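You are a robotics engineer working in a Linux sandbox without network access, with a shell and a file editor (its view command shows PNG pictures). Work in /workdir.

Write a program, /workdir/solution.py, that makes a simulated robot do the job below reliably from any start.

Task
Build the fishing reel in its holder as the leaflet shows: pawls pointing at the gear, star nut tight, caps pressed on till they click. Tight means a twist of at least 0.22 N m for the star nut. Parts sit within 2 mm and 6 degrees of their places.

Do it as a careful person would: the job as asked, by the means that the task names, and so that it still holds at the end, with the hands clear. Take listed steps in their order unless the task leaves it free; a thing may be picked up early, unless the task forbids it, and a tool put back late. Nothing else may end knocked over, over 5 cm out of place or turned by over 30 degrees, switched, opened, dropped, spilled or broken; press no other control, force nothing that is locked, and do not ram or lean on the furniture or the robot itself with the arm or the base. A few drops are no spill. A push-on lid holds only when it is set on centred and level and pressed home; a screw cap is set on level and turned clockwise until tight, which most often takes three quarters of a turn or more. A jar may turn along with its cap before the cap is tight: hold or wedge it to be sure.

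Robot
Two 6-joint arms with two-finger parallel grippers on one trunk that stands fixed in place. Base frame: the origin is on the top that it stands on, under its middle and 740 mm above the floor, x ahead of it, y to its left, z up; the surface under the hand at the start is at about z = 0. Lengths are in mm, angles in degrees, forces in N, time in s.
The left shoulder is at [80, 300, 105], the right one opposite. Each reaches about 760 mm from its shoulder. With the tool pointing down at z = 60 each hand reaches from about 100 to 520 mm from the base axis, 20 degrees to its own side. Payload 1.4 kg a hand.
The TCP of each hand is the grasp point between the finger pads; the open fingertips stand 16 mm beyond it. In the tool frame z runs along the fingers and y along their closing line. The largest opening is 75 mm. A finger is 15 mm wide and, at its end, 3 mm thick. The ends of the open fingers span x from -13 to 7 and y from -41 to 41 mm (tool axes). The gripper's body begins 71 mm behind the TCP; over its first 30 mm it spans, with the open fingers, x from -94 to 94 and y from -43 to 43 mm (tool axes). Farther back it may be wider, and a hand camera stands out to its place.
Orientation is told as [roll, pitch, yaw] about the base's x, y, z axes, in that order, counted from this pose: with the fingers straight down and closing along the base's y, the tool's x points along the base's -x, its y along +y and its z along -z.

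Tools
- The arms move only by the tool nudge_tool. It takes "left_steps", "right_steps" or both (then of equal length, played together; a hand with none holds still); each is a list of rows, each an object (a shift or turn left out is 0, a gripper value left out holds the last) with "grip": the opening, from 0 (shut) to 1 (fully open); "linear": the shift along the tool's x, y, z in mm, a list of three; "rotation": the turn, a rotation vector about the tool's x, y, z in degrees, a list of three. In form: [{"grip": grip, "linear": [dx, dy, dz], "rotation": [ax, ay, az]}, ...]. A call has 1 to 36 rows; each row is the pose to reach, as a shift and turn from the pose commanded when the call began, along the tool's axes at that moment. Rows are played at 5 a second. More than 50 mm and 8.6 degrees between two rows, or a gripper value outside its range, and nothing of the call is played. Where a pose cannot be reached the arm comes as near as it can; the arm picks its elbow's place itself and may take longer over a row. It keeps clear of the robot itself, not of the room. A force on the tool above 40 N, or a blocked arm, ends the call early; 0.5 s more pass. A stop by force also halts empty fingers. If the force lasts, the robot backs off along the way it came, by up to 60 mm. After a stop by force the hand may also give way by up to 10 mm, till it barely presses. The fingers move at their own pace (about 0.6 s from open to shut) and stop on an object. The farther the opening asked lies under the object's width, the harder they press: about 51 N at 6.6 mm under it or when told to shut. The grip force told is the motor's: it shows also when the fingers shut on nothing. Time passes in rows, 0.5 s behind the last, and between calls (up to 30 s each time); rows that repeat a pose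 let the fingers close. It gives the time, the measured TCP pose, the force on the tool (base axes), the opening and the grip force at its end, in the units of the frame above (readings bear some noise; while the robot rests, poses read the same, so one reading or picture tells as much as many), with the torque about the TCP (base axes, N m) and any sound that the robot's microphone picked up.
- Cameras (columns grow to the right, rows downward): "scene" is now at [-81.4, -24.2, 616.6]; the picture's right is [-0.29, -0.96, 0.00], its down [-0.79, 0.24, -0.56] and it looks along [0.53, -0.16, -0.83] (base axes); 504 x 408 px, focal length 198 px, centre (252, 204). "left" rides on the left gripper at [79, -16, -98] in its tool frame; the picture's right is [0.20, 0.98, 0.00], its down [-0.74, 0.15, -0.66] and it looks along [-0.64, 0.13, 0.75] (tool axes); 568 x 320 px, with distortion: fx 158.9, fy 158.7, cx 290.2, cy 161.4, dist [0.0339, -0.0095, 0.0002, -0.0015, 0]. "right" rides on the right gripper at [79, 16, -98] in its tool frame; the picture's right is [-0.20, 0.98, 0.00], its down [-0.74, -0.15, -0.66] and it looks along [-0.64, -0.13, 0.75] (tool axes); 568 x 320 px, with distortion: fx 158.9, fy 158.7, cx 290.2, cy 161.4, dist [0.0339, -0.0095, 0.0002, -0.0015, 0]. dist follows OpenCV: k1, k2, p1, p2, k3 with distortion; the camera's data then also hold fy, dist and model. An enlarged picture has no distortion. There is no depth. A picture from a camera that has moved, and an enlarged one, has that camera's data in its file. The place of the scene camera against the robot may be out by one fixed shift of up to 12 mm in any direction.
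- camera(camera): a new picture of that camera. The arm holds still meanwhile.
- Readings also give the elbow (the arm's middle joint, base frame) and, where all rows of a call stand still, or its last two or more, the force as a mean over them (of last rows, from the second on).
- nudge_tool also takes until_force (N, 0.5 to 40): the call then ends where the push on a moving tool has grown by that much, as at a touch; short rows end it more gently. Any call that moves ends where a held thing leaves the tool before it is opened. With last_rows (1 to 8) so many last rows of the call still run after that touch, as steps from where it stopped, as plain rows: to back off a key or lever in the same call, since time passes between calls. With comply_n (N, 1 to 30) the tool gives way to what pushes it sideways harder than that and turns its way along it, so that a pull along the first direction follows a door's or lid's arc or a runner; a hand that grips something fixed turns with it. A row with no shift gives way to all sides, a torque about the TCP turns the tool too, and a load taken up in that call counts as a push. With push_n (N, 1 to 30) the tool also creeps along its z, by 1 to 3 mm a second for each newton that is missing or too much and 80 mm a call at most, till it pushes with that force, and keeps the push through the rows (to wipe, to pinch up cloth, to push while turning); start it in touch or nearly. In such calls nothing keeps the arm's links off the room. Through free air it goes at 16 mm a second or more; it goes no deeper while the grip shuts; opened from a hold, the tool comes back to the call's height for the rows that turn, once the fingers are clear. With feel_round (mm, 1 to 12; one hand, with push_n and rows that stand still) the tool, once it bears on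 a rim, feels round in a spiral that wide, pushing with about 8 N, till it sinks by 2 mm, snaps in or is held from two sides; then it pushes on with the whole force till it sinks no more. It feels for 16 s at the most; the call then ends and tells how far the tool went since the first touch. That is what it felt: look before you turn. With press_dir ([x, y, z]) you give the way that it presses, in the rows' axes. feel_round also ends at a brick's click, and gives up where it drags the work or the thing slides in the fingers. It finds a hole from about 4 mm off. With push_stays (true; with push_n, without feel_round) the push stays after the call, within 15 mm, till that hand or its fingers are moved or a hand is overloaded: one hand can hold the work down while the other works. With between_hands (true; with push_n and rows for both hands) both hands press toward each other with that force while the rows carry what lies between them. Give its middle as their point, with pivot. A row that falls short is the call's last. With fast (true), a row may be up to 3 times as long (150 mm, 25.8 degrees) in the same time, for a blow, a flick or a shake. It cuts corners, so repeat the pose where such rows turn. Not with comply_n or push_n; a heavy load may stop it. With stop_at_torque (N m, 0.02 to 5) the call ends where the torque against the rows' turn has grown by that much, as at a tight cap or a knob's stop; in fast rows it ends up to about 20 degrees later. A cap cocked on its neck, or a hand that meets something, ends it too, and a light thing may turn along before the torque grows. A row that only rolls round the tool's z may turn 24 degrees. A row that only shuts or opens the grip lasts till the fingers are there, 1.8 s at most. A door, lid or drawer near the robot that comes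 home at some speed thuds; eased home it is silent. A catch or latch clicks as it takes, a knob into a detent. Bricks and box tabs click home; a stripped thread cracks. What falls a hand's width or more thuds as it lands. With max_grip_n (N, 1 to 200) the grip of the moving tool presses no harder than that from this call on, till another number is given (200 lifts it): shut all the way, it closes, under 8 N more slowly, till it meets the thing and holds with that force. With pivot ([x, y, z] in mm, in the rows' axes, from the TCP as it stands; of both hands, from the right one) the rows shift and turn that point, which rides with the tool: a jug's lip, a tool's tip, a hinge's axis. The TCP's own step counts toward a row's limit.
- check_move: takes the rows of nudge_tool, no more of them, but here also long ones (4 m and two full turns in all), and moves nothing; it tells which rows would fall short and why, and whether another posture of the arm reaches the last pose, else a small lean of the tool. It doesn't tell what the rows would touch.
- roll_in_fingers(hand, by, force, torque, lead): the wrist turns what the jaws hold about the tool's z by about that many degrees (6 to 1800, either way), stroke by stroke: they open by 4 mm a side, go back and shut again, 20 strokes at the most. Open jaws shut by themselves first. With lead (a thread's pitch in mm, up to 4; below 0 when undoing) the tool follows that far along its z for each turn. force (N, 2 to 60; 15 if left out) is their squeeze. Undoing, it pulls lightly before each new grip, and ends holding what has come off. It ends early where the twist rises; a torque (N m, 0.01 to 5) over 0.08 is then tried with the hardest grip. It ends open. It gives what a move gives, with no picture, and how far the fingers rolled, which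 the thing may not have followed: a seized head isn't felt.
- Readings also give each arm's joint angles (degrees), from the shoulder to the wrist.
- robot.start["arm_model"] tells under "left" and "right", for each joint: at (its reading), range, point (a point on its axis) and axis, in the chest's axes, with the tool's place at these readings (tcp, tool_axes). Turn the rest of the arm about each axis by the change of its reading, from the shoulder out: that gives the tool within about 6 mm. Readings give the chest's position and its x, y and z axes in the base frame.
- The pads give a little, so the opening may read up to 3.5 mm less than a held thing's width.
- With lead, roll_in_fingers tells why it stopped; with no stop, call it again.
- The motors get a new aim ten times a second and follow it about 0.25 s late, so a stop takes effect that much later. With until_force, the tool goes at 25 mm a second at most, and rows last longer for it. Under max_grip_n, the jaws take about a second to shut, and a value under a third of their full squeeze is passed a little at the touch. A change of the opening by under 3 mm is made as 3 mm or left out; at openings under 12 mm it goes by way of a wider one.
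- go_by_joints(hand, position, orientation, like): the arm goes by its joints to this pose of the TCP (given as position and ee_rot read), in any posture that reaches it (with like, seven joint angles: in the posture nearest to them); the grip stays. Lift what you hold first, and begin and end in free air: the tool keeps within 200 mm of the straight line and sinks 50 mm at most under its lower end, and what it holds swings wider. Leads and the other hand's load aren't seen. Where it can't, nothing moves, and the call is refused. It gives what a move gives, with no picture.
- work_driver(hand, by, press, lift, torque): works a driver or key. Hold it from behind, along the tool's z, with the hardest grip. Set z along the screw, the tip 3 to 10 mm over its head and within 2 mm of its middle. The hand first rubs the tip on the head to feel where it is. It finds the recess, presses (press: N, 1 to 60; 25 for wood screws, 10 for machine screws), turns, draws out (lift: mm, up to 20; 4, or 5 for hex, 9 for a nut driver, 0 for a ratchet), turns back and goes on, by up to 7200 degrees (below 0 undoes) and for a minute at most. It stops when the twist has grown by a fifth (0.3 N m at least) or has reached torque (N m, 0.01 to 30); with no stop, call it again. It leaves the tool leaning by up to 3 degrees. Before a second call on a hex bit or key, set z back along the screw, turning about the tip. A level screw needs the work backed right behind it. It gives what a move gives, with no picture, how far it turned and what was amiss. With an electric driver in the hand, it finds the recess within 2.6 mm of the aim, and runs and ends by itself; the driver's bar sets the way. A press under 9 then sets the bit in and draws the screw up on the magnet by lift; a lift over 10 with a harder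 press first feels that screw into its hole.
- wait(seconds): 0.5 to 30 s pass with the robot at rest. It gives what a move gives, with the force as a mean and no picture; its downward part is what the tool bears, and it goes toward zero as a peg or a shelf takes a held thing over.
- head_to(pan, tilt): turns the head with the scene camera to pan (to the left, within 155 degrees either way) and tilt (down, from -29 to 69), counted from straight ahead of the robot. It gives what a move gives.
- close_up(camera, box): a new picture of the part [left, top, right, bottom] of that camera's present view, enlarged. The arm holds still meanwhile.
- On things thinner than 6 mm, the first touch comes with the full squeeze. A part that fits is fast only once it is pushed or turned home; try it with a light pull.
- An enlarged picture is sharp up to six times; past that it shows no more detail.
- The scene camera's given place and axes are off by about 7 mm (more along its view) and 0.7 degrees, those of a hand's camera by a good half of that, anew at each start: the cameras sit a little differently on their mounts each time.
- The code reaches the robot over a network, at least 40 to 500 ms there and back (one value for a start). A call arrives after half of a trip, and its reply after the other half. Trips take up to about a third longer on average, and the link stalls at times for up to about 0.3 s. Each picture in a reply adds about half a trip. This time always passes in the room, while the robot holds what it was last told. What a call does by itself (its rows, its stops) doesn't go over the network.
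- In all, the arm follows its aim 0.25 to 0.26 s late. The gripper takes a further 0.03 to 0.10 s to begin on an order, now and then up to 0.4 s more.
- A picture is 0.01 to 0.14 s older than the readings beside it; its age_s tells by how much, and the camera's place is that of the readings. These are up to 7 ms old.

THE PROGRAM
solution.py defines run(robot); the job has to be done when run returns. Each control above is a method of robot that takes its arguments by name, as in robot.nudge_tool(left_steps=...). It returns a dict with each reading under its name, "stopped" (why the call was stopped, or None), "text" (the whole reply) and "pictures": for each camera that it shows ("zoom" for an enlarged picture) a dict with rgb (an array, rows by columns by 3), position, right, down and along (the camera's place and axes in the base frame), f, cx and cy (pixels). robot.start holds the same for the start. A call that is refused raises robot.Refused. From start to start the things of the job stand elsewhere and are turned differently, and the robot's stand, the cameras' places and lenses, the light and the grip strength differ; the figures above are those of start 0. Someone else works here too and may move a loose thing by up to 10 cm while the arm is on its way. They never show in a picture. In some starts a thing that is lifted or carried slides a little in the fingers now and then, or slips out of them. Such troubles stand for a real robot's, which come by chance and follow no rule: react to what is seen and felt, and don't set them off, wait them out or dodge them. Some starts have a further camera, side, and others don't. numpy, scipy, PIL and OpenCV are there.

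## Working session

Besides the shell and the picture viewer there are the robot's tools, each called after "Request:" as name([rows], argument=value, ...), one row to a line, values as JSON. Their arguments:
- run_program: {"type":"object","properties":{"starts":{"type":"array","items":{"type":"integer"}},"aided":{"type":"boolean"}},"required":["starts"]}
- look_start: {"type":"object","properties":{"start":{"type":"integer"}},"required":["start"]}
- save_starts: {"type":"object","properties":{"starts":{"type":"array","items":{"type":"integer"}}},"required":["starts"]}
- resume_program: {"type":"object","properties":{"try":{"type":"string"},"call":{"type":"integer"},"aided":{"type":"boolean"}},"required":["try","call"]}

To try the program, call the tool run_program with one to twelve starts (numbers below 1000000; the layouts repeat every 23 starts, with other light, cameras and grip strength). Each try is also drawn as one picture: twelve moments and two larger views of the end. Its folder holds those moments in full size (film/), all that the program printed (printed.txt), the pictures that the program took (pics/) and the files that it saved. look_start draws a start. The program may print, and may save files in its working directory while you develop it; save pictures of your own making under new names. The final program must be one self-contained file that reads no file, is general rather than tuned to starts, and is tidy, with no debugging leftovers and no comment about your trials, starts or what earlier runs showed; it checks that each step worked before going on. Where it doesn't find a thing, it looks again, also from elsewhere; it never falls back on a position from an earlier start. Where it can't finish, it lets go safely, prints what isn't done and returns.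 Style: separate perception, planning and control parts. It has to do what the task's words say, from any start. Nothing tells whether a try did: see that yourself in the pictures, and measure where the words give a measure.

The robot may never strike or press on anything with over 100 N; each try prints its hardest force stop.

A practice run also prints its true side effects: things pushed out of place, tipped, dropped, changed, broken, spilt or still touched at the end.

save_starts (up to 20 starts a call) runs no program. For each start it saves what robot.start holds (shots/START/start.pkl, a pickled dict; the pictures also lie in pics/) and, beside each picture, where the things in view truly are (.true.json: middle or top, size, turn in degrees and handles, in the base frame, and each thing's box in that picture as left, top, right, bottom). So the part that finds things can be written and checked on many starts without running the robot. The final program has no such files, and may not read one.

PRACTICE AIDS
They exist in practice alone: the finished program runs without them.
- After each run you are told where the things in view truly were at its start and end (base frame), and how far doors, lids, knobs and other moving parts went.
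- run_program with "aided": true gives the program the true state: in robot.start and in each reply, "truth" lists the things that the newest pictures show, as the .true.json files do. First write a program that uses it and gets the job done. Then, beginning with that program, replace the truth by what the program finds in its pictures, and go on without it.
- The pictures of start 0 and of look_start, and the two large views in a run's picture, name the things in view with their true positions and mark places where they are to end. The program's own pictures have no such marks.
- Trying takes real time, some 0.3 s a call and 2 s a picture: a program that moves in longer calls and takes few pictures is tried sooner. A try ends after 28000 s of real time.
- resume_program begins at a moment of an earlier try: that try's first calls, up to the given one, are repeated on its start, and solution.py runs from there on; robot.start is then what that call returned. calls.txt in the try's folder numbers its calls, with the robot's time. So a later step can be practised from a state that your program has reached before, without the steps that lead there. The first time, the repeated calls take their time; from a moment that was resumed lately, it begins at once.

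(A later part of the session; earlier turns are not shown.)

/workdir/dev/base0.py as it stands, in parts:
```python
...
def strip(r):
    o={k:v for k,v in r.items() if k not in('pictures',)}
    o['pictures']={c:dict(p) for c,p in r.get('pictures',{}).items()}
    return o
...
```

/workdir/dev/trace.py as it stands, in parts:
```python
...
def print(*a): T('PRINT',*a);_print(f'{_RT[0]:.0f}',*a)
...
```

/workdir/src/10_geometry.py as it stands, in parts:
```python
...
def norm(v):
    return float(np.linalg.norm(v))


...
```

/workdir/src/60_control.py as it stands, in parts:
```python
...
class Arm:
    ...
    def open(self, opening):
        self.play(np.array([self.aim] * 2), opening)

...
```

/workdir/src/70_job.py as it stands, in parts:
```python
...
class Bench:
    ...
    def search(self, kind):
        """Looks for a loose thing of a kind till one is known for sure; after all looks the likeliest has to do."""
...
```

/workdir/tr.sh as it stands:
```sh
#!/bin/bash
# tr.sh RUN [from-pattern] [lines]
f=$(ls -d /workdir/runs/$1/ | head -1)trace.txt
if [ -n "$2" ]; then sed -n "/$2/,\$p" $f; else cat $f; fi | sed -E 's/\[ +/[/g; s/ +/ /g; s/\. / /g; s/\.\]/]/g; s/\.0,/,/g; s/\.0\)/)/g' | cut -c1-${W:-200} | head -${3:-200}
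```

```bash
cd /workdir && W=170 ./tr.sh 030_start10 "==== FIT 16" 400 | cut -c1-170 | head -90
```

```text
1759.8 ==== FIT 16 line guard call 1117 cpu 197
1759.8 plan line guard None
1759.8 travel left [[265, 221, 119], [277, 335, 164], [658, 396, 164]]
1759.8 TRUTH reel back plate (361, 235, 67) -136.00
1759.8 TRUTH check pawl (335, 216, 29) 45.00
1759.8 TRUTH ratchet gear (358, 238, 30) 88.00
1759.8 TRUTH line spool (358, 238, 65) 65.00
1759.8 TRUTH cork washer (358, 238, 74) -137.00
1759.8 TRUTH pressure plate (358, 238, 79) 75.00
1759.8 TRUTH reel handle (340, 201, 72) -91.00
1759.8 TRUTH reel handle (375, 275, 73) 21.00
1759.8 TRUTH star nut (358, 238, 101) -16.00
1759.8 TRUTH spindle cap (358, 238, 115) -2.00
1759.8 TRUTH handle cap (340, 200, 92) 162.00
1759.8 TRUTH handle cap (375, 274, 92) 12.00
1769.1 follow #519 line guard ok 0.63 266 tool [-0.8 0.7 -0.6] [0.1 0.2 0.1] thing [0.7 -1.1] 0.40
1769.1 round #520 ['line guard 0.61 [743 409]'] err [0.1 0.6 -1.2 -1.7 1.1 -0.4 -11.1 -8.3 1.2]
1769.1 plan line guard None
1769.1 DRAG line guard r 691 ('lean', 56, 'q', array([5, 70, 35, 20, 1, 88]), 'style', (27.956844853991463, 90), 'len', 45)
1769.1 DRAG blocker of line guard None
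1769.1 plan line guard None
1769.1 travel left [[659, 395, 165]]
1772.3 follow #521 line guard ok 0.63 272 tool [0 -0.3 -0.3] [-0.1 0.1 -0 ] thing [0.2 0.6] 0.30
1772.3 round #522 ['line guard 0.61 [743.2 409.6]'] err [0.1 0.6 -1.1 -1.7 1.1 -0.4 -11 -8.3 1.2]
1772.3 plan line guard None
1772.3 PICK left line guard [743.2 409.6 0 ] r 691 way -15 lean 58 spare 6.00
1772.3 travel left [[733, 410, 64]]
1775.9 follow #523 line guard FAIL 0.39 552 tool [0 0 0] [0 0 0] thing [0 0] 0.00
1775.9 follow #524 line guard FAIL ASTRAY 0.39 554 tool [0 0 0] [0 0 0] thing [0 0] 0.00
1775.9 follow #525 line guard FAIL 0.39 552 tool [0 0 0] [0 0 0] thing [0 0] 0.00
1775.9 PRINT Once more: the line guard isn't where it was
1775.9 plan line guard None
1775.9 travel left [[659, 396, 164]]
1779.0 follow #526 line guard ok 0.63 272 tool [0.1 0.1 0 ] [-0 0 0] thing [-0.3 -0.3] -0.10
1779.0 round #527 ['line guard 0.61 [742.9 409.4]'] err [0.1 0.6 -1.1 -1.7 1.1 -0.4 -10.9 -8.2 1.3]
1779.0 plan line guard None
1779.0 PICK left line guard [742.9 409.4 0 ] r 691 way -15 lean 58 spare 6.00
1779.0 travel left [[732, 410, 64]]
1782.6 follow #528 line guard FAIL 0.35 560 tool [0 0 0] [0 0 0] thing [0 0] 0.00
1782.6 follow #529 line guard FAIL ASTRAY 0.37 559 tool [0 0 0] [0 0 0] thing [0 0] 0.00
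1782.6 follow #530 line guard FAIL 0.35 560 tool [0 0 0] [0 0 0] thing [0 0] 0.00
1782.6 PRINT Once more: the line guard isn't where it was
1782.6 plan line guard None
1782.6 travel left [[658, 395, 165]]
1785.7 follow #531 line guard ok 0.65 266 tool [-0.2 0.2 0.2] [-0 0 0] thing [0.1 -0.4] 0.10
1785.7 round #532 ['line guard 0.61 [742.9 409 ]'] err [0.1 0.6 -1.1 -1.6 1.1 -0.5 -10.9 -8.1 1.6]
1785.7 plan line guard None
1785.7 PICK left line guard [742.9 409 0 ] r 691 way -15 lean 58 spare 6.00
1785.7 travel left [[732, 410, 64]]
1789.3 follow #533 line guard FAIL 0.41 568 tool [0 0 0] [0 0 0] thing [0 0] 0.00
1789.3 follow #534 line guard FAIL ASTRAY 0.39 559 tool [0 0 0] [0 0 0] thing [0 0] 0.00
1789.3 follow #535 line guard FAIL 0.41 568 tool [0 0 0] [0 0 0] thing [0 0] 0.00
1789.3 PRINT Once more: the line guard isn't where it was
1789.3 plan line guard None
1789.3 travel left [[659, 395, 165]]
1789.3 TRUTH line guard (741, 413, 21) -96.00
1792.4 follow #536 line guard ok 0.63 270 tool [0.2 -0.2 -0.2] [-0.1 0 -0 ] thing [-0.4 0.3] 1.30
1792.4 round #537 ['line guard 0.61 [742.5 409.3]'] err [0.1 0.6 -1.1 -1.6 1 -0.5 -10.6 -8 1.6]
1792.4 plan line guard None
1792.4 PICK left line guard [742.5 409.3 0 ] r 691 way -14 lean 58 spare 6.00
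1792.4 travel left [[732, 410, 64]]
1795.9 follow #538 line guard FAIL 0.42 550 tool [0 0 0] [0 0 0] thing [0 0] 0.00
1795.9 follow #539 line guard ok ASTRAY 0.42 549 tool [2 -7.2 4.5] [0.1 -0.5 -0.3] thing [-0.2 1.4] -2.50
1798.4 slide [-2.4 7.7 -8.2] miss [-0.3 1.6 3.5] 0.60 F [-1.1 -1.3 0.2] tip z 53.63
1799.7 slide [0.4 -1.5 -3.4] miss [-0.4 0.4 1.3] 0.20 F [-1.8 -0.7 -0.4] tip z 51.58
1801.0 slide [0.4 -0.4 -7.3] miss [-0.7 0.5 -1.7] 0.10 F [2.3 -0.3 0.2] tip z 42.57
1801.0 follow #540 line guard FAIL 0.31 422 tool [0 0 0] [0 0 0] thing [0 0] 0.00
1801.0 follow #541 line guard ok ASTRAY 0.42 493 tool [-8.5 -2.7 -3.2] [-0.1 0.5 0 ] thing [0.2 0.1] -1.60
1803.5 slide [9.4 2.4 4.9] miss [-6.8 -1.6 4.7] 0.80 F [-2.7 -1 0 ] tip z 48.83
1805.2 slide [6.9 1.7 -4.6] miss [-12 -0.6 -21.5] 2.00 F [-0.4 -0.7 -0.6] tip z 22.79
1806.8 slide [11.7 0.6 10.8] miss [-4.6 -2 9 ] 0.90 F [-1.9 0.1 0.1] tip z 42.93
1808.4 slide [4.7 2 -12.8] miss [-4.1 -1 -0.6] 0.30 F [-0.7 -0.6 0 ] tip z 29.38
1809.7 slide [4.1 1 0.6] miss [-5.2 0.2 -3.1] 0.20 F [0.5 0.2 -0.5] tip z 26.93
1809.7 TRUTH line guard (742, 418, 21) -96.00 tilt 1
1811.4 closed 45.50 56.90
1811.4 TRUTH line guard (737, 417, 21) -96.00 tilt 1
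1813.0 slide [0 0 12] miss [-5 -1.9 -12.2] 1.40 F [0.1 -0.8 -0.4] load z -0.19
1813.0 held #542 line guard 0.40 gap 45.50 d [-4.1 1.4 -6.4] [-9.6 2.7 -6.3] SLID from 0.27
1813.0 SET_DOWN left [440 400 0]
1813.0 PRINT Once more: the line guard can't be set down
1813.0 TRUTH line guard (732, 417, 21) -96.00 tilt 2
1815.5 slide [0 0 12] miss [-3.5 -0.5 -11.1] 0.80 F [2.3 1 -0.8] load z 7.74
1815.5 PRINT Stopped: there is no free place for the line guard Not done: line guard
1815.5 TRUTH line guard (732, 417, 21) -96.00 tilt 1
1821.0 slide [0 0 -7.7] miss [2.2 0 6 ] 1.20 F [1.6 0.1 1 ] load z 5.94
1821.0 TRUTH line guard (731, 416, 21) -96.00 tilt 1
1822.4 TRUTH line guard (731, 417, 21) -96.00
1825.5 slide [0 0 23.3] miss [-2.9 -2.2 5.7] 0.10 F [-0.9 0.2 -0.4] tip z 52.54
1825.5 travel left [[-12, 590, 222]]
1832.4 travel right [[7, -595, 215]]
```

```bash
cd /workdir && cat show.py; python3 show.py 030_start11 3 520 304 308 312 311 309 316
```

```text
from lab import *
a=sys.argv;show(a[1],[int(x) for x in a[4:]],int(a[2]),w=int(a[3]))
```

View /workdir/v/a.png

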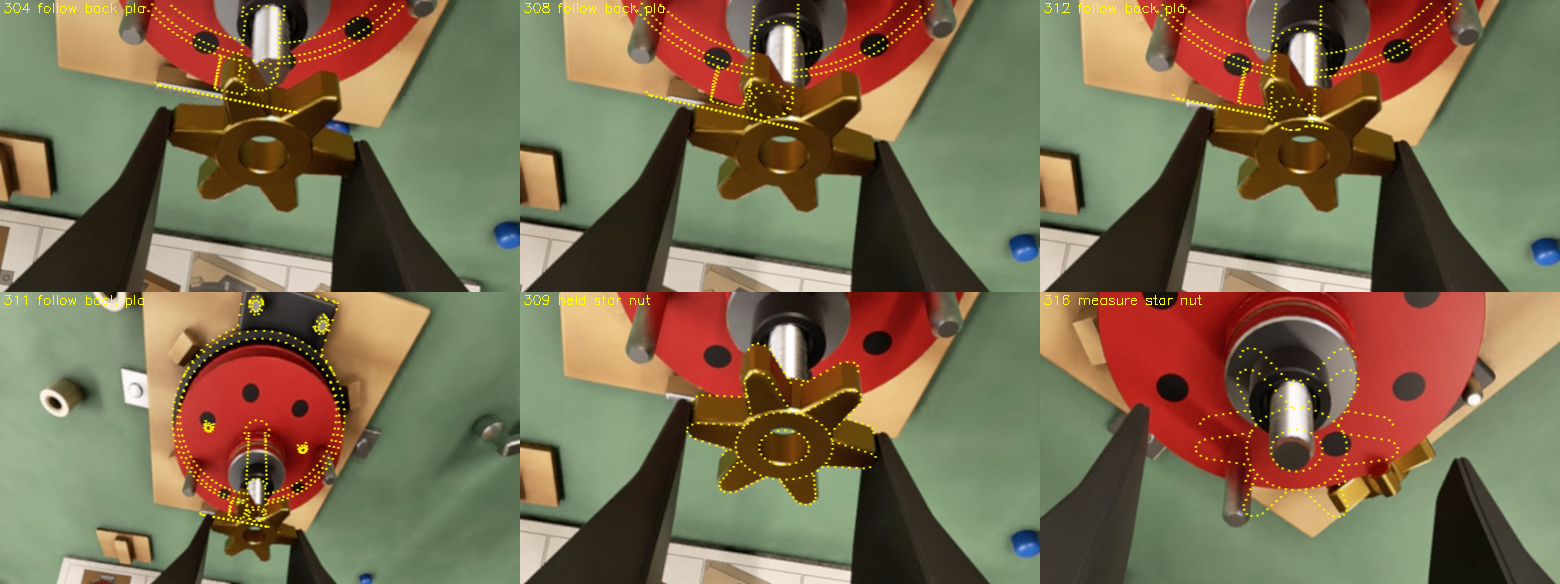

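```bash
cd /workdir && for s in 8 10 14 16 18 19 20 21 22; do echo "== $s"; W=150 ./tr.sh 030_start$s "==== FIT 10" 400 | awk '/swing/{n++} n<4' | grep -B9 -A3 -m1 swing | grep -v "TRUTH [^s]" | sed -E 's/miss.*F \[[^]]*\]//' | cut -c1-90 | tr '\n' '|' | sed -E 's/\| [0-9.]+ /|/g; s/TRUTH star nut/T/g; s/slide \[[^]]*\]//g' ; echo; done
```

```text
== 8
1029.2   load z 104.85 push 5.00|1030.9   load z 104.75 push 5.00|1032.0   load z 104.96 push 5.00|1032.0 TRUTH spacer sleeve (285, -179, 89) -140.00|1032.0 T (286, -179, 109) 75.00|1035.1 swing -75 z 104.63 xy [0.5 -1.5] ft 0.04 gap 42.60|1035.1 T (285, -179, 109) 10.00|1037.8 swing -65 z 104.45 xy [-0.9 -0.5] ft 0.05 gap 42.60|
== 10
 981.9 T (356, 238, 110) -15.00|  load z 104.83|  load z 104.65|  load z 104.13 push 4.81|  load z 104.13 push 5.00|  load z 104.33 push 5.00|T (356, 238, 109) -89.00|swing -75 z 104.14 xy [-1.7 -2 ] ft 0.06 gap 42.50|TRUTH spacer sleeve (357, 238, 89) 63.00|
== 14
1261.0 TRUTH spacer sleeve (398, -209, 89) -62.00|1261.0 T (399, -209, 110) 14.00|1262.6   load z 104.67 push 0.41|1264.2   load z 104.17 push 4.43|1265.8   load z 104.07 push 5.00|1266.8   load z 104.38 push 5.00|1266.8 T (399, -209, 109) -60.00|1269.7 swing -75 z 104.16 xy [-2.3 -1.5] ft 0.05 gap 42.60|1269.7 TRUTH spacer sleeve (399, -209, 89) -62.00|1269.7 T (399, -209, 109) -126.00|
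== 16
1175.9 TRUTH spacer sleeve (358, 238, 89) 126.00|1177.9   load z 105.22 push 0.81|1177.9 T (358, 237, 110) 164.00|1179.8   load z 104.22 push 5.00|1181.7   load z 104.12 push 5.00|1183.3   load z 104.32 push 5.00|1183.3 T (358, 237, 110) 90.00|1186.4 swing -75 z 104.57 xy [-1.4 0.3] ft 0.00 gap 42.60|1186.4 TRUTH spacer sleeve (358, 238, 90) 126.00|
== 18
1098.5   load z 117.06|1098.5 T (400, -212, 122) 15.00 tilt 3|1100.5   load z 116.87|1102.3   load z 117.00|1104.2   load z 115.35 push 5.00|1106.2   load z 115.25 push 5.00|1106.2 T (400, -212, 121) 15.00 tilt 1|1107.5   load z 115.91 push 5.00|1107.5 T (399, -210, 115) -59.00|1110.9 swing -75 z 109.97 xy [-0.9 0.9] ft -0.01 gap 42.40|
== 19
 738.5   load z 105.30|T (358, 236, 110) -15.00|  load z 104.32 push 0.50|  load z 103.76 push 4.52|  load z 103.66 push 5.00|  load z 103.95 push 5.00|T (358, 236, 109) -90.00|swing -75 z 103.86 xy [-0.7 -1.1] ft 0.06 gap 42.60|T (358, 236, 109) -155.00|swing -65 z 103.30 xy [-1.5 0.8] ft 0.06 gap 42.60|  tip z 109.62|
== 20
 838.8 TRUTH spacer sleeve (400, -208, 89) -71.00|T (400, -208, 110) -115.00|swing -70 z 103.63 xy [-2.2 -0.2] ft 0.05 gap 42.60|
== 21
1053.2 T (284, -180, 110) -91.00|1054.9   load z 106.34|1056.7   load z 105.64 push 1.50|1058.5   load z 105.04 push 5.00|1060.3   load z 104.94 push 5.00|1061.6   load z 105.24 push 5.00|1061.6 T (284, -180, 109) -166.00|1064.8 swing -75 z 104.55 xy [-0.5 -0.9] ft 0.03 gap 42.60|1064.8 T (284, -180, 109) 129.00|1067.7 swing -65 z 104.56 xy [-1.5 -0.1] ft 0.05 gap 42.60|
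== 22
 806.5 T (286, 120, 110) 91.00|  load z 104.30|  load z 103.79 push 4.44|  load z 103.79 push 5.00|  load z 104.02 push 5.00|T (286, 120, 109) 16.00|swing -75 z 103.55 xy [-1.6 -0.5] ft 0.06 gap 42.60|T (286, 120, 109) 1.00|swing -15 z 103.61 xy [-1.5 0.8] ft 0.05 gap 42.60|  tip z 108.11|
```

```bash
cd /workdir && cat > nearstat.py <<'EOF'
import sys,glob,re,numpy as np
# per insertion: near-fit corrections, attempts
for d in sorted(glob.glob(f'runs/{sys.argv[1]}*')):
    L=[re.sub(r'\s+',' ',l.replace('[ ','[')).strip() for l in open(d+'/trace.txt')];fit='';out=[];prev=None
    for l in L:
        if '==== FIT' in l: fit=' '.join(l.split()[3:5])
        m=re.search(r'follow (#\d+) (back plate|spool|holder) (ok|FAIL) (?:ASTRAY )?([\d.]+) (\d+) tool \[(.*?)\] \[.*?\] thing \[(.*?)\]',l)
        if m and prev==m[2] and m[2]!='holder':
            t=np.array(m[6].split(),float)[:2];h=np.array(m[7].split(),float);e=np.linalg.norm(h-t)
            if m[3]=='FAIL': out.append(f'{fit}:{m[1]} F{m[4]}/{m[5]}')
            elif e>1.2: out.append(f'{fit}:{m[1]} {e:.1f}mm {m[4]}/{m[5]}')
        prev=m[2] if m else None
    print(d[9:],len(out),'; '.join(out)[:900])
EOF
python3 nearstat.py 030
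```

```text
start10 5 1 pawl:#36 F0.00/0; 2 pawl:#78 F0.00/0; 5 spool:#173 1.2mm 0.59/36; 6 bearing:#213 1.2mm 0.58/245; 11 spindle:#382 1.3mm 0.51/187
start11 7 2 pawl:#75 F0.00/0; 5 spool:#166 1.8mm 0.64/23; 8 pressure:#261 1.5mm 0.55/198; 10 star:#304 F0.32/116; 10 star:#308 F0.53/98; 10 star:#312 3.6mm 0.56/82; 10 star:#323 F0.00/0
start13 1 1 pawl:#44 1.7mm 0.76/93
start14 8 1 pawl:#44 F0.00/0; 5 spool:#196 1.2mm 0.74/26; 5 spool:#200 1.6mm 0.73/28; 10 star:#412 1.6mm 0.67/33; 10 star:#415 1.5mm 0.55/255; 10 star:#427 1.5mm 0.55/223; 13 handle:#537 F0.00/0; 13 handle:#549 F0.00/0
start16 8 2 pawl:#81 F0.00/0; 8 pressure:#261 1.3mm 0.62/213; 8 pressure:#269 1.5mm 0.70/182; 10 star:#307 1.4mm 0.60/165; 10 star:#311 1.5mm 0.65/133; 15 handle:#494 1.2mm 0.66/138; 15 handle:#498 1.2mm 0.70/107; 15 handle:#501 1.6mm 0.65/53
start18 13 1 pawl:#45 F0.00/0; 5 spool:#177 1.7mm 0.42/102; 8 pressure:#254 1.3mm 0.66/121; 9 sleeve:#276 F0.28/156; 10 star:#317 2.8mm 0.49/91; 10 star:#320 2.0mm 0.54/145; 10 star:#324 1.6mm 0.47/190; 10 star:#332 1.3mm 0.52/210; 10 star:#340 1.3mm 0.53/225; 10 star:#368 1.3mm 0.55/247; 11 spindle:#416 F0.87/14; 14 handle:#507 1.4mm 0.51/116; 16 line:#543 F0.79/12
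start19 3 1 pawl:#41 2.3mm 0.44/354; 8 pressure:#247 1.7mm 0.55/221; 9 sleeve:#276 1.2mm 0.55/176
start20 13 1 pawl:#40 F0.00/0; 5 spool:#156 F0.00/0; 5 spool:#160 F0.00/0; 5 spool:#164 F0.71/13; 8 pressure:#237 F0.38/224; 8 pressure:#241 F0.49/177; 10 star:#301 1.8mm 0.54/220; 13 handle:#426 F0.00/0; 15 handle:#476 F0.00/0; 15 handle:#484 F0.39/210; 15 handle:#488 F0.43/181; 15 handle:#491 F0.00/0; 16 line:#520 1.5mm 0.58/62
start21 9 1 pawl:#44 F0.00/0; 1 pawl:#57 1.3mm 0.43/475; 1 pawl:#137 1.2mm 0.46/473; 9 sleeve:#341 1.3mm 0.42/98; 10 star:#359 1.4mm 0.52/202; 12 handle:#458 1.3mm 0.65/201; 15 handle:#538 1.3mm 0.63/156; 15 handle:#541 1.3mm 0.64/80; 16 line:#553 F0.00/0
start22 14 1 pawl:#44 F0.00/0; 9 sleeve:#277 F0.30/136; 10 star:#290 F0.39/194; 10 star:#305 1.4mm 0.50/228; 10 star:#309 1.4mm 0.48/218; 11 spindle:#373 1.5mm 0.66/92; 12 handle:#410 F0.00/0; 12 handle:#414 F0.00/0; 12 handle:#418 F0.00/0; 12 handle:#422 F0.00/0; 12 handle:#426 F0.00/0; 12 handle:#430 F0.00/0; 15 handle:#508 F0.00/0; 16 line:#519 F0.00/0
start3 0 
start8 5 5 spool:#169 F0.62/11; 10 star:#326 1.2mm 0.55/155; 15 handle:#498 F0.39/185; 15 handle:#501 1.9mm 0.59/95; 16 line:#511 F0.00/0
```

```bash
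cd /workdir && cat src/20_solids.py src/25_parts.py
```

```text
# ======================================================================================================
# Solids: what the things look like
# ======================================================================================================

FAR = 1e9
QUARTER_TURN = rot_z(90).T


def shares(n):
    return (np.arange(n) + 0.5)[:, None] / n


def round_directions(n, over=360.0, start=0.0):
    angles = np.radians(start + over * shares(n))
    return np.hstack([np.cos(angles), np.sin(angles), 0 * angles])


def span_in_slab(start, step, low, high):
    """Along rays, the stretch over which one coordinate lies between two values."""
    step = np.where(np.abs(step) < 1e-9, 1e-9, step)
    a, b = (low - start) / step, (high - start) / step
    return np.minimum(a, b), np.maximum(a, b)


def span_in_circle(start, step, radius):
    """Along rays, the stretch that lies within an upright cylinder about the origin."""
    a = np.maximum((step ** 2).sum(1), 1e-12)
    b = (start * step).sum(1)
    root = b * b - a * ((start ** 2).sum(1) - radius ** 2)
    half = np.sqrt(np.maximum(root, 0))
    return np.where(root > 0, (-b - half) / a, FAR), np.where(root > 0, (-b + half) / a, FAR)


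class Lathe:
    """A turned solid. Its wall and its bore are lists of (radius, z) from below.

    The rings (radius, z, weight) are the circles on it that show as edges; the top's rim may be rounded.
    """

    def __init__(self, wall, bore=(), rings=(), at=(0, 0), rounded=0.0, weight=1.0):
        self.wall, self.bore = ([(*a, *b) for a, b in zip(line, line[1:]) if b[1] > a[1]] for line in (wall, bore))
        self.rings, self.rounded, self.weight = rings, rounded, weight
        self.at = np.array([at[0], at[1], 0.0])
        if rounded:
            r0, z0, r1, z1 = self.wall.pop()
            self.wall += [(r0, z0, r1, z1 - rounded), (r1, z1 - rounded, r1 - 0.6 * rounded, z1)]

    def edges(self, eye, spacing, counts):
        eye, found = eye - self.at, []
        for radius, z, weight in self.rings:
            out = round_directions(counts.of(2 * math.pi * radius / spacing, 10))
            found.append((radius * out + z * UP, out @ QUARTER_TURN, weight))
        far, toward = max(math.hypot(eye[0], eye[1]), 1e-6), bearing_of(eye)
        for r0, z0, r1, z1 in self.wall[:-1] if self.rounded else self.wall:
            cosine = (r0 + (r1 - r0) / (z1 - z0) * (eye[2] - z0)) / far
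            n = counts.of((z1 - z0) / spacing, 0)
            if counts.of(abs(cosine) < 1, 0) and n:
                for sign in (-1, 1):
                    out = heading(toward + sign * math.degrees(math.acos(np.clip(cosine, -1, 1))))
                    low, high = r0 * out + z0 * UP, r1 * out + z1 * UP
                    found.append((low + shares(n) * (high - low), np.tile(unit(high - low), (n, 1)), 1.0))
        if self.rounded:
            radius, z = self.wall[-1][:2]
            out = round_directions(counts.of(math.pi * radius / spacing, 6), 180, toward + 90)
            core = (radius - self.rounded) * out + z * UP
            across, up = ((eye - core) * out).sum(1), eye[2] - z
            slope = np.arctan2(up, across) - np.arccos(self.rounded / np.hypot(up, across))
            normals = np.cos(slope)[:, None] * out + np.sin(slope)[:, None] * UP
            points = core + self.rounded * normals
            found.append((points, unit(np.cross(normals, eye - points)), 1.0))
        return [(points + self.at, tangents, weight * self.weight) for points, tangents, weight in found]

    def hides(self, points, rays):
        points, inside = points - self.at, 0.0
        for sections, sign in ((self.wall, 1), (self.bore, -1)):
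            for r0, z0, r1, z1 in sections:
                a, b = span_in_slab(points[:, 2], rays[:, 2], z0, z1)
                c, d = span_in_circle(points[:, :2], rays[:, :2], min(r0, r1) - 0.03 if sign > 0 else max(r0, r1) + 0.03)
                inside += sign * np.maximum(np.minimum(b, d) - np.maximum(np.maximum(a, c), 0), 0)
        return inside > 0.1 + np.zeros(len(points))

    def pieces(self):
        """Convex pieces, each as its corner points."""
        out = round_directions(24)
        return [np.concatenate([r0 * out + z0 * UP, r1 * out + z1 * UP]) + self.at for r0, z0, r1, z1 in self.wall]

    def distances(self, points):
        radii, z = np.hypot(*(points - self.at)[:, :2].T), points[:, 2]
        return np.min([np.maximum(radii - max(r0, r1), np.maximum(z0 - z, z - z1)) for r0, z0, r1, z1 in self.wall]
                      or [FAR + z], 0)

    def cloud(self, spacing):
        """Points on the surface."""
        if not self.wall:
            return []
        path = np.reshape(self.wall, (-1, 2)).tolist() + np.reshape(self.bore, (-1, 2)).tolist()[::-1]
        path = np.array(path + [(0.01, path[-1][1])] * bool(path[-1][1]))
        profile = np.concatenate([np.linspace(a, b, 1 + math.ceil(norm(b - a) / spacing))[1:] for a, b in zip(path, path[1:])])
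        return [r * round_directions(max(6, math.ceil(7 * r / spacing))) + z * UP + self.at for r, z in profile]


class Block:
    """A convex solid between two polygons with the same number of corners."""

    def __init__(self, bottom, top, weight=1.0, show="top sides bottom"):
        self.bottom, self.top = np.array(bottom, float), np.array(top, float)
        self.weight = weight
        ahead = np.roll(np.arange(len(self.top)), -1)
        lines = {"top": zip(self.top, self.top[ahead]), "sides": zip(self.bottom, self.top),
                 "bottom": zip(self.bottom, self.bottom[ahead])}
        self.lines = [line for name in show.split() for line in lines[name]]
        normals = np.cross(self.bottom[ahead] - self.bottom + self.top[ahead] - self.top, self.top - self.bottom)
        anchors = np.concatenate([self.bottom, [self.bottom[0], self.top[0]]])
        caps = [np.cross(face, face[ahead]).sum(0) for face in (self.bottom, self.top)]
        normals = unit(np.concatenate([normals, caps]))
        middle = (self.bottom.mean(0) + self.top.mean(0)) / 2
        self.normals = normals * np.sign(((anchors - middle) * normals).sum(1))[:, None]
        self.limits = (anchors * self.normals).sum(1) - 0.03

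    @staticmethod
    def prism(polygon, z0, z1, **options):
        return Block([(x, y, z0) for x, y in polygon], [(x, y, z1) for x, y in polygon], **options)

    @staticmethod
    def box(x0, x1, y0, y1, z0, z1, **options):
        return Block.prism([(x0, y0), (x1, y0), (x1, y1), (x0, y1)], z0, z1, **options)

    def edges(self, eye, spacing, counts):
        return line_samples(self.lines, spacing, counts, self.weight)

    def hides(self, points, rays):
        slope = rays @ self.normals.T
        slope = np.where(np.abs(slope) < 1e-9, 1e-9, slope)
        reach = (self.limits - points @ self.normals.T) / slope
        enter = np.maximum(np.where(slope < 0, reach, -FAR).max(1), 0)
        return np.where(slope > 0, reach, FAR).min(1) - enter > 0.1

    def pieces(self):
        return [np.concatenate([self.bottom, self.top])]

    def distances(self, points):
        return (points @ self.normals.T - self.limits).max(1)

    def cloud(self, spacing):
        middle, found = np.tile(self.top.mean(0), (len(self.top), 1)), []
        for start, end in ((self.bottom, self.top), (self.top, middle)):
            for ring in np.linspace(start, end, 1 + math.ceil(np.abs(end - start).max() / spacing))[1:]:
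                found += [np.linspace(a, b, 1 + math.ceil(norm(b - a) / spacing))[1:] for a, b in zip(ring, np.roll(ring, 1, 0))]
        return found


class Bar(Block):
    """A box with rounded edges. What shows of it is its outline and the border of its flat top."""

    def __init__(self, x0, x1, y0, y1, z0, z1, rounded, weight=1.0):
        self.core, solid = (Block.box(x0 + d, x1 - d, y0 + d, y1 - d, z0 + d, z1 - d) for d in (rounded, 0.43 * rounded))
        super().__init__(solid.bottom, solid.top, weight)
        self.rounded = rounded

    def edges(self, eye, spacing, counts):
        outline, corners = [], self.core.pieces()[0]
        for (a, b), sign in itertools.product(self.core.lines, (-1, 1)):
            out = sign * unit(np.cross(b - a, eye - a))
            out = unit(out + self.rounded / norm(eye - a) * unit(eye - a))
            if counts.of(((corners - a) @ out).max() < 1e-6, 0):
                outline.append((a + self.rounded * out, b + self.rounded * out))
        border = [(a + self.rounded * UP, b + self.rounded * UP) for a, b in self.core.lines[:4]]
        return (line_samples(outline, spacing, counts, self.weight)
                + line_samples(border, spacing, counts, 0.4 * self.weight))


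class Capsule:
    """A rod with round ends. It shows no edges; it only stands in the way."""

    weight = 0.0

    def __init__(self, a, b, radius):
        self.a, self.b, self.radius = np.array(a, float), np.array(b, float), radius

    def hides(self, points, rays):
        offsets = self.a + shares(8) * (self.b - self.a) - points[:, None]
        along = np.maximum((offsets * rays[:, None]).sum(2), 0)
        return ((offsets ** 2).sum(2) - along ** 2).min(1) < self.radius ** 2

    def distances(self, points):
        share = np.clip((points - self.a) @ (self.b - self.a) / max(norm(self.b - self.a) ** 2, 1e-9), 0, 1)
        return np.linalg.norm(points - self.a - share[:, None] * (self.b - self.a), axis=1) - self.radius

    def pieces(self):
        ball = self.radius * unit([v for v in itertools.product((-1, 0, 1), repeat=3) if any(v)])
        return [np.concatenate([self.a + ball, self.b + ball])]

    def cloud(self, spacing):
        ball = self.radius * unit([v for v in itertools.product((-1, 0, 1), repeat=3) if any(v)])
        return [middle + ball for middle in np.linspace(self.a, self.b, 2 + int(norm(self.b - self.a) / 25))]


class Lines:
    """Edges that belong to no solid of their own."""

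    def __init__(self, path, closed=False, weight=1.0):
        path = np.array(path, float)
        self.lines = list(zip(path, np.roll(path, -1, 0)))[:None if closed else -1]
        self.weight = weight

    def edges(self, eye, spacing, counts):
        return line_samples(self.lines, spacing, counts, self.weight)

    def hides(self, points, rays):
        return np.zeros(len(points), bool)

    def pieces(self):
        return []

    def distances(self, points):
        return np.full(len(points), FAR)

    def cloud(self, spacing):
        return []


def line_samples(lines, spacing, counts, weight):
    found = []
    for a, b in lines:
        n = counts.of(norm(b - a) / spacing, 1)
        found.append((a + shares(n) * (b - a), np.tile(unit(b - a), (n, 1)), weight * min(norm(b - a) / spacing, 1)))
    return found


class Counts:
    def of(self, wanted, least):
        return max(int(round(float(wanted))), least)


class Shape:
    """Solids in one frame. The origin is under the thing, on its main axis, and z points up.

    The marks of a nearly round shape are those of its solids that tell how it is turned.
    """

    def __init__(self, solids, marks=None):
        self.solids, self.marks = list(solids), marks
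        self.pieces = [piece for solid in self.solids for piece in solid.pieces()]
        corners = np.concatenate(self.pieces) if self.pieces else self.edges(UP, 5)[0]
        self.corners = corners
        self.radius = float(np.hypot(corners[:, 0], corners[:, 1]).max())
        self.height = float(corners[:, 2].max())

    def cloud(self):
        spacing = np.clip(self.radius / 20, 2.0, 12.0)
        return np.concatenate([points for solid in self.solids for points in solid.cloud(spacing)])

    def distances(self, points):
        """How far points are from the shape, at the least."""
        return np.min([solid.distances(points) for solid in self.solids], 0)

    def edges(self, eye, spacing, counts=Counts()):
        """Points on the edges, the edges' directions there, and how much each point counts."""
        found = [edge for solid in self.solids if solid.weight for edge in solid.edges(eye, spacing, counts)]
        return (np.concatenate([e[0] for e in found]), np.concatenate([e[1] for e in found]),
                np.concatenate([np.full(len(e[0]), e[2]) for e in found]))

    def hides(self, points, eye):
        rays = unit(eye - points)
        hidden = np.zeros(len(points), bool)
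        for solid in self.solids:
            hidden |= solid.hides(points, rays)
        return hidden


# ======================================================================================================
# The things of the job, and the hand
# ======================================================================================================

SPINDLE_TOP = 98.0
PAWL_PIN, PAWL_PIN_TOP = 35.0, 16.7
GUARD_PINS, GUARD_PIN_TOP = -68.2, 19.7
HANDLE_PIN, HANDLE_PIN_TOP = 41.2, 57.0
HOLDER_TOP = 18.0
REST_TOP = 15.0
FINGERTIP = 16.0
LEAFLET_TOP = 57.0


def pin(radius, chamfer, z0, z1, at):
    return Lathe([(radius, z0), (radius, z1 - chamfer), (radius - chamfer, z1)],
                 rings=[(radius - chamfer, z1, 1.5), (radius, z1 - chamfer, 0.4)], at=at, weight=1.8)


def bush(radius, height, bevel, bore, mouth, foot=1.0, printed=()):
    """A plain ring with a bevelled rim and a countersunk bore; foot tells how well its lower edge shows."""
    wall = [(radius, 0), (radius, height - bevel), (radius - bevel, height)]
    hole = [(bore, 0), (bore, height - mouth + bore), (mouth, height)]
    rings = [(radius, 0, foot)] + [(r, z, 1.0) for r, z in wall[1:] + hole[1:]] + [(r, height, 1.5) for r in printed]
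    return Shape([Lathe(wall, hole, rings)])


def guide_block(axes, inner, outer, sides, top_inner):
    def level(start, z):
        return [axes @ [r, w, z] for r, w in ((start, sides[0]), (outer, sides[0]), (outer, sides[1]), (start, sides[1]))]
    return [Block(level(inner, HOLDER_TOP), level(inner, 24), show="sides bottom"),
            Block(level(inner, 24), level(top_inner, 30), show="top sides")]


def holder_shape():
    solids = [Block.box(-80, 80, -85, 95, 0, HOLDER_TOP)]
    solids += [Block.box(80 * s, 100 * s, -7, 17, 0, 4, weight=0.3) for s in (-1, 1)]
    for direction in (35, 145, 215, 325):
        solids += guide_block(rot_z(direction), 61.3, 72, (-8, 8), 65)
    for sign in (-1, 1):
        solids += guide_block(np.diag([sign, 1, 1]), 8.7, 20, (65.5, 76.2), 12)
    return Shape(solids)


def plate_shape():
    dish = Lathe([(60, 0), (60, 15.2)], [(56.65, 5.5), (56.65, 15.2)],
                 [(60, 0, 1), (60, 15.2, 1), (56.65, 15.2, 0.6), (56.65, 5.5, 0.3)])
    spindle = Lathe([(6, 5.5), (6, 72.7), (5, 72.7), (5, 97), (4, SPINDLE_TOP)], weight=1.5,
                    rings=[(9.05, 6.8, 1), (5, 72.7, 0.7), (5, 97, 0.5), (4, SPINDLE_TOP, 1.5)])
    pins = [pin(3.0, 1.0, 5.5, PAWL_PIN_TOP, (s * PAWL_PIN, 0)) for s in (-1, 1)]
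    pins += [pin(3.45, 1.35, 4.6, GUARD_PIN_TOP, (s * 18, GUARD_PINS)) for s in (-1, 1)]
    lug, stem = Block.box(-25.7, 25.7, -76.9, -54, 0, 4.6), Block.box(-7, 7, 58, 81, 0, 12.2)
    return Shape([dish, spindle, lug, stem, Bar(-34, 34, 81, 84.6, 0, 15, 1.6, 0.7)] + pins)


def spool_shape():
    body = Lathe([(54, 0), (54, 3), (46, 3), (46, 20.5), (54, 20.5), (54, 23.65), (17.9, 23.65), (17.9, 36)],
                 [(6.4, 0), (6.4, 27.7), (12.5, 27.7), (12.5, 34.8), (13.7, 36)],
                 [(54, 0, 1), (54, 23.65, 1), (17.9, 23.65, 0.5), (17.6, 36, 1.5), (13.7, 36, 1.5),
                  (12.5, 27.7, 0.7), (6.4, 27.7, 1)])
    pins = [pin(3.95, 1.3, 23.65, HANDLE_PIN_TOP, (s * HANDLE_PIN, 0)) for s in (-1, 1)]
    dots = [Lathe([], at=38.24 * heading(a), rings=[(4.85, 23.65, 0.7)]) for a in (45, 90, 135, 225, 270, 315)]
    return Shape([body] + pins + dots, Shape(pins + dots))


def guard_shape():
    legs = [Lathe([(7, 0), (7, 15.6), (4.45, 15.6), (4.45, 32.4)], rings=[(7, 0, 0.5), (7, 15.6, 1)], at=(s * 18, 0))
            for s in (-1, 1)]
    return Shape([Bar(-22.8, 22.8, -5.9, 5.9, 32.3, 41, 1.65, 1.5)] + legs)


def pawl_shape():
    def teardrop(radius, z):
        start = math.degrees(math.acos(radius / 15.2))
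        return [(15.2, 0, z)] + [radius * heading(a) + z * UP for a in np.linspace(start, 360 - start, 15)]
    return Shape([Block(teardrop(7.3, 0), teardrop(7.3, 9), show="top"), Lines(teardrop(7.5, 0), True, 0.4),
                  Lathe([], rings=[(3.83, 9, 1), (3.27, 8.4, 0.6)])])


def gear_shape():
    teeth = np.array([(16.85 if k % 2 else 19.25) * heading(11.25 * k) for k in range(32)])
    return Shape([Lines(teeth + 8.3 * UP, True), Lines(teeth, True, 0.6),
                  Lathe([(16.85, 0), (16.85, 8.3)], [(6.2, 0), (6.2, 8.3)], weight=0),
                  Lathe([(10, 8.3), (10, 9)], [(6.2, 8.3), (6.5, 9)], [(6.5, 9, 1.5), (6.15, 8.5, 1), (10, 9, 0.2)])])


def nut_shape():
    arm = np.array([(9, -4.4, 0), (20.3, -2.35, 0), (22, 0, 0), (20.3, 2.35, 0), (9, 4.4, 0)])
    hub = Lathe([(10.7, 0), (10.7, 11)], [(5.5, 0), (5.5, 11)], [(5.5, 11, 2), (10.7, 11, 0.4), (10.7, 0, 0.5)])
    return Shape([hub] + [Block.prism((arm @ rot_z(60 * k).T)[:, :2], 1.5, 10.5, show="top bottom") for k in range(6)])


def washer_shape(z=0.0):
    rings = [(17, z + 3, 1), (17, z, 0.5), (6.6, z + 3, 1.5), (6.6, z, 0.7)]
    return Shape([Lathe([(17, z), (17, z + 3)], [(6.6, z), (6.6, z + 3)], rings)])


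def cap_shape(radius):
    return Shape([Lathe([(radius, 0), (radius, 13)], rings=[(radius, 0, 1)], rounded=radius / 2)])


def rest_shape():
    return Shape([Block.box(-30, 30, -25, 25, 0, 5), Block.box(-6.8, 6.8, -25, 25, 5, REST_TOP)])


def finger_solids(gap):
    """Both fingers in the tool's frame: wedges with a flat side toward the camera."""
    levels = [(FINGERTIP, -6.2, 6.4, 2.5), (-12.2, -26.2, 7.2, 7.05), (-25, -38, 7.35, 12.3), (-37, -58, 7.5, 17.2),
              (-50, -94, 7.7, 22.5), (-58, -94, 7.8, 25.5)]
    solids = []
    for sign in (-1, 1):
        rings = [[(x, sign * (gap / 2 + y), z) for x, y in ((far, 0), (near, 0), (near, thick), (far, thick))]
                 for z, far, near, thick in levels]
        solids += [Block(a, b, weight=0) for a, b in zip(rings, rings[1:])]
        solids += [Lines([ring[2] for ring in rings[4::-1]] + [rings[0][1]] + [ring[0] for ring in rings[:3]])]
    return solids


@functools.lru_cache(maxsize=64)
def hand_shape(gap):
    rack, body = (max(least, gap / 2 + 26) for least in (36.0, 43.0))
    return Shape(finger_solids(gap) + [Block.box(-95, 9, -rack, rack, -71, -61, weight=0),
                                       Block.box(-95, 9, -body, body, -104, -71, weight=0)])


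def lens_of(sign):
    return 84, -17 * sign, -103


@functools.lru_cache(maxsize=2)
def camera_shape(sign):
    lens = lens_of(sign)
    return Shape([Capsule((-10, 0, -114), lens, 8), Capsule(lens, lens, 21), Capsule((-44, 0, -110), (-44, 0, -140), 30)])


@functools.lru_cache(maxsize=32)
def hand_points(sign, gap):
    return np.concatenate([hand_shape(gap).cloud[::19], hand_shape(gap).corners[-16:], camera_shape(sign).cloud[::2]])


def feet_shape():
    """The mast's foot and the plates that the arms stand on."""
    solids = [Lathe([(50, 0), (50, 40), (44, 40), (44, 58), (31, 58), (31, 105)], rings=[(50, 0, 1)])]
    for side in (-300, 300):
        solids += [Block.box(25, 95, side - 100, side + 100, 0, 0.5, show="top")]
        solids += [Lathe([], at=(x, side + y), rings=[(3, 0, 1.5)]) for x in (40, 80) for y in (-90, -50, 50, 90)]
    return Shape(solids)


def leaflet_shape():
    board = [[(-210, y - 2, z), (210, y - 2, z), (210, y, z), (-210, y, z)] for y, z in ((-94.5, 0), (LEAFLET_TOP, 265))]
    stand = [[(-210, y0, z), (210, y0, z), (210, y1, z), (-210, y1, z)] for y0, y1, z in ((-94, 96, 0), (2, 4, 170))]
    rim = [board[0][0], board[0][1], board[1][1], board[1][0]]
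    return Shape([Block(*board, weight=0), Block(*stand, weight=0), Lines(np.array(rim) - [0, 0.2, 0], True)])


FEET = feet_shape()
MAST = Shape([Capsule((0, 0, 105), (-160, 0, 560), 20)] + [Capsule((60, y, 30), (60, y, 105), 42) for y in (-300, 300)])
HEAD = Shape([Capsule((-125, -50, 600), (-125, 50, 600), 55)])


class Kind:
    """A kind of thing. It looks the same after a turn by its period (0: it is round)."""

    def __init__(self, name, shape, paint, period=0.0, count=1, weight=0.0):
        self.name, self.shape, self.paint = name, shape, paint
        self.period, self.count, self.weight = period, count, weight

    def yaws(self, step):
        return np.arange(0, self.period, self.period / math.ceil(self.period / step)) if self.period else [0.0]


LEAFLET = Kind("leaflet", leaflet_shape(), "paper", 360)
HOLDER = Kind("holder", holder_shape(), "wood", 360)
PLATE = Kind("back plate", plate_shape(), "black", 360, weight=3.0)
PAWL = Kind("pawl", pawl_shape(), "steel", 360, 2)
GEAR = Kind("gear", gear_shape(), "brass", 22.5)
BEARING = Kind("bearing", bush(12, 8, 0.6, 6.5, 7.5, 0.4, (8.1, 10.33)), "sealed", count=2)
SPOOL = Kind("spool", spool_shape(), "red", 180, weight=1.5)
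REST = Kind("washer rest", rest_shape(), "wood", 180)
WASHER = Kind("cork washer", washer_shape(), "wood")
REST_WITH_WASHER = Kind("cork washer on its rest", Shape(REST.shape.solids + washer_shape(REST_TOP).solids), "wood", 180)
PRESSURE_PLATE = Kind("pressure plate", bush(17.15, 8, 0.5, 6.4, 7.4, 0.4), "steel")
SLEEVE = Kind("sleeve", bush(10, 12, 0.45, 6.4, 7.4), "black")
NUT = Kind("star nut", nut_shape(), "brass", 60)
SPINDLE_CAP = Kind("spindle cap", cap_shape(9.5), "red")
HANDLE = Kind("handle", bush(9, 25, 0.4, 4.35, 5.65), "ivory", count=2)
HANDLE_CAP = Kind("handle cap", cap_shape(8), "blue", count=2)
GUARD = Kind("line guard", guard_shape(), "steel", 180)
LARGE_KINDS = {HOLDER: 85, PLATE: 60, SPOOL: 54}
SMALL_KINDS = (PAWL, GEAR, BEARING, REST_WITH_WASHER, PRESSURE_PLATE, SLEEVE, NUT, SPINDLE_CAP, HANDLE, HANDLE_CAP, GUARD)
```

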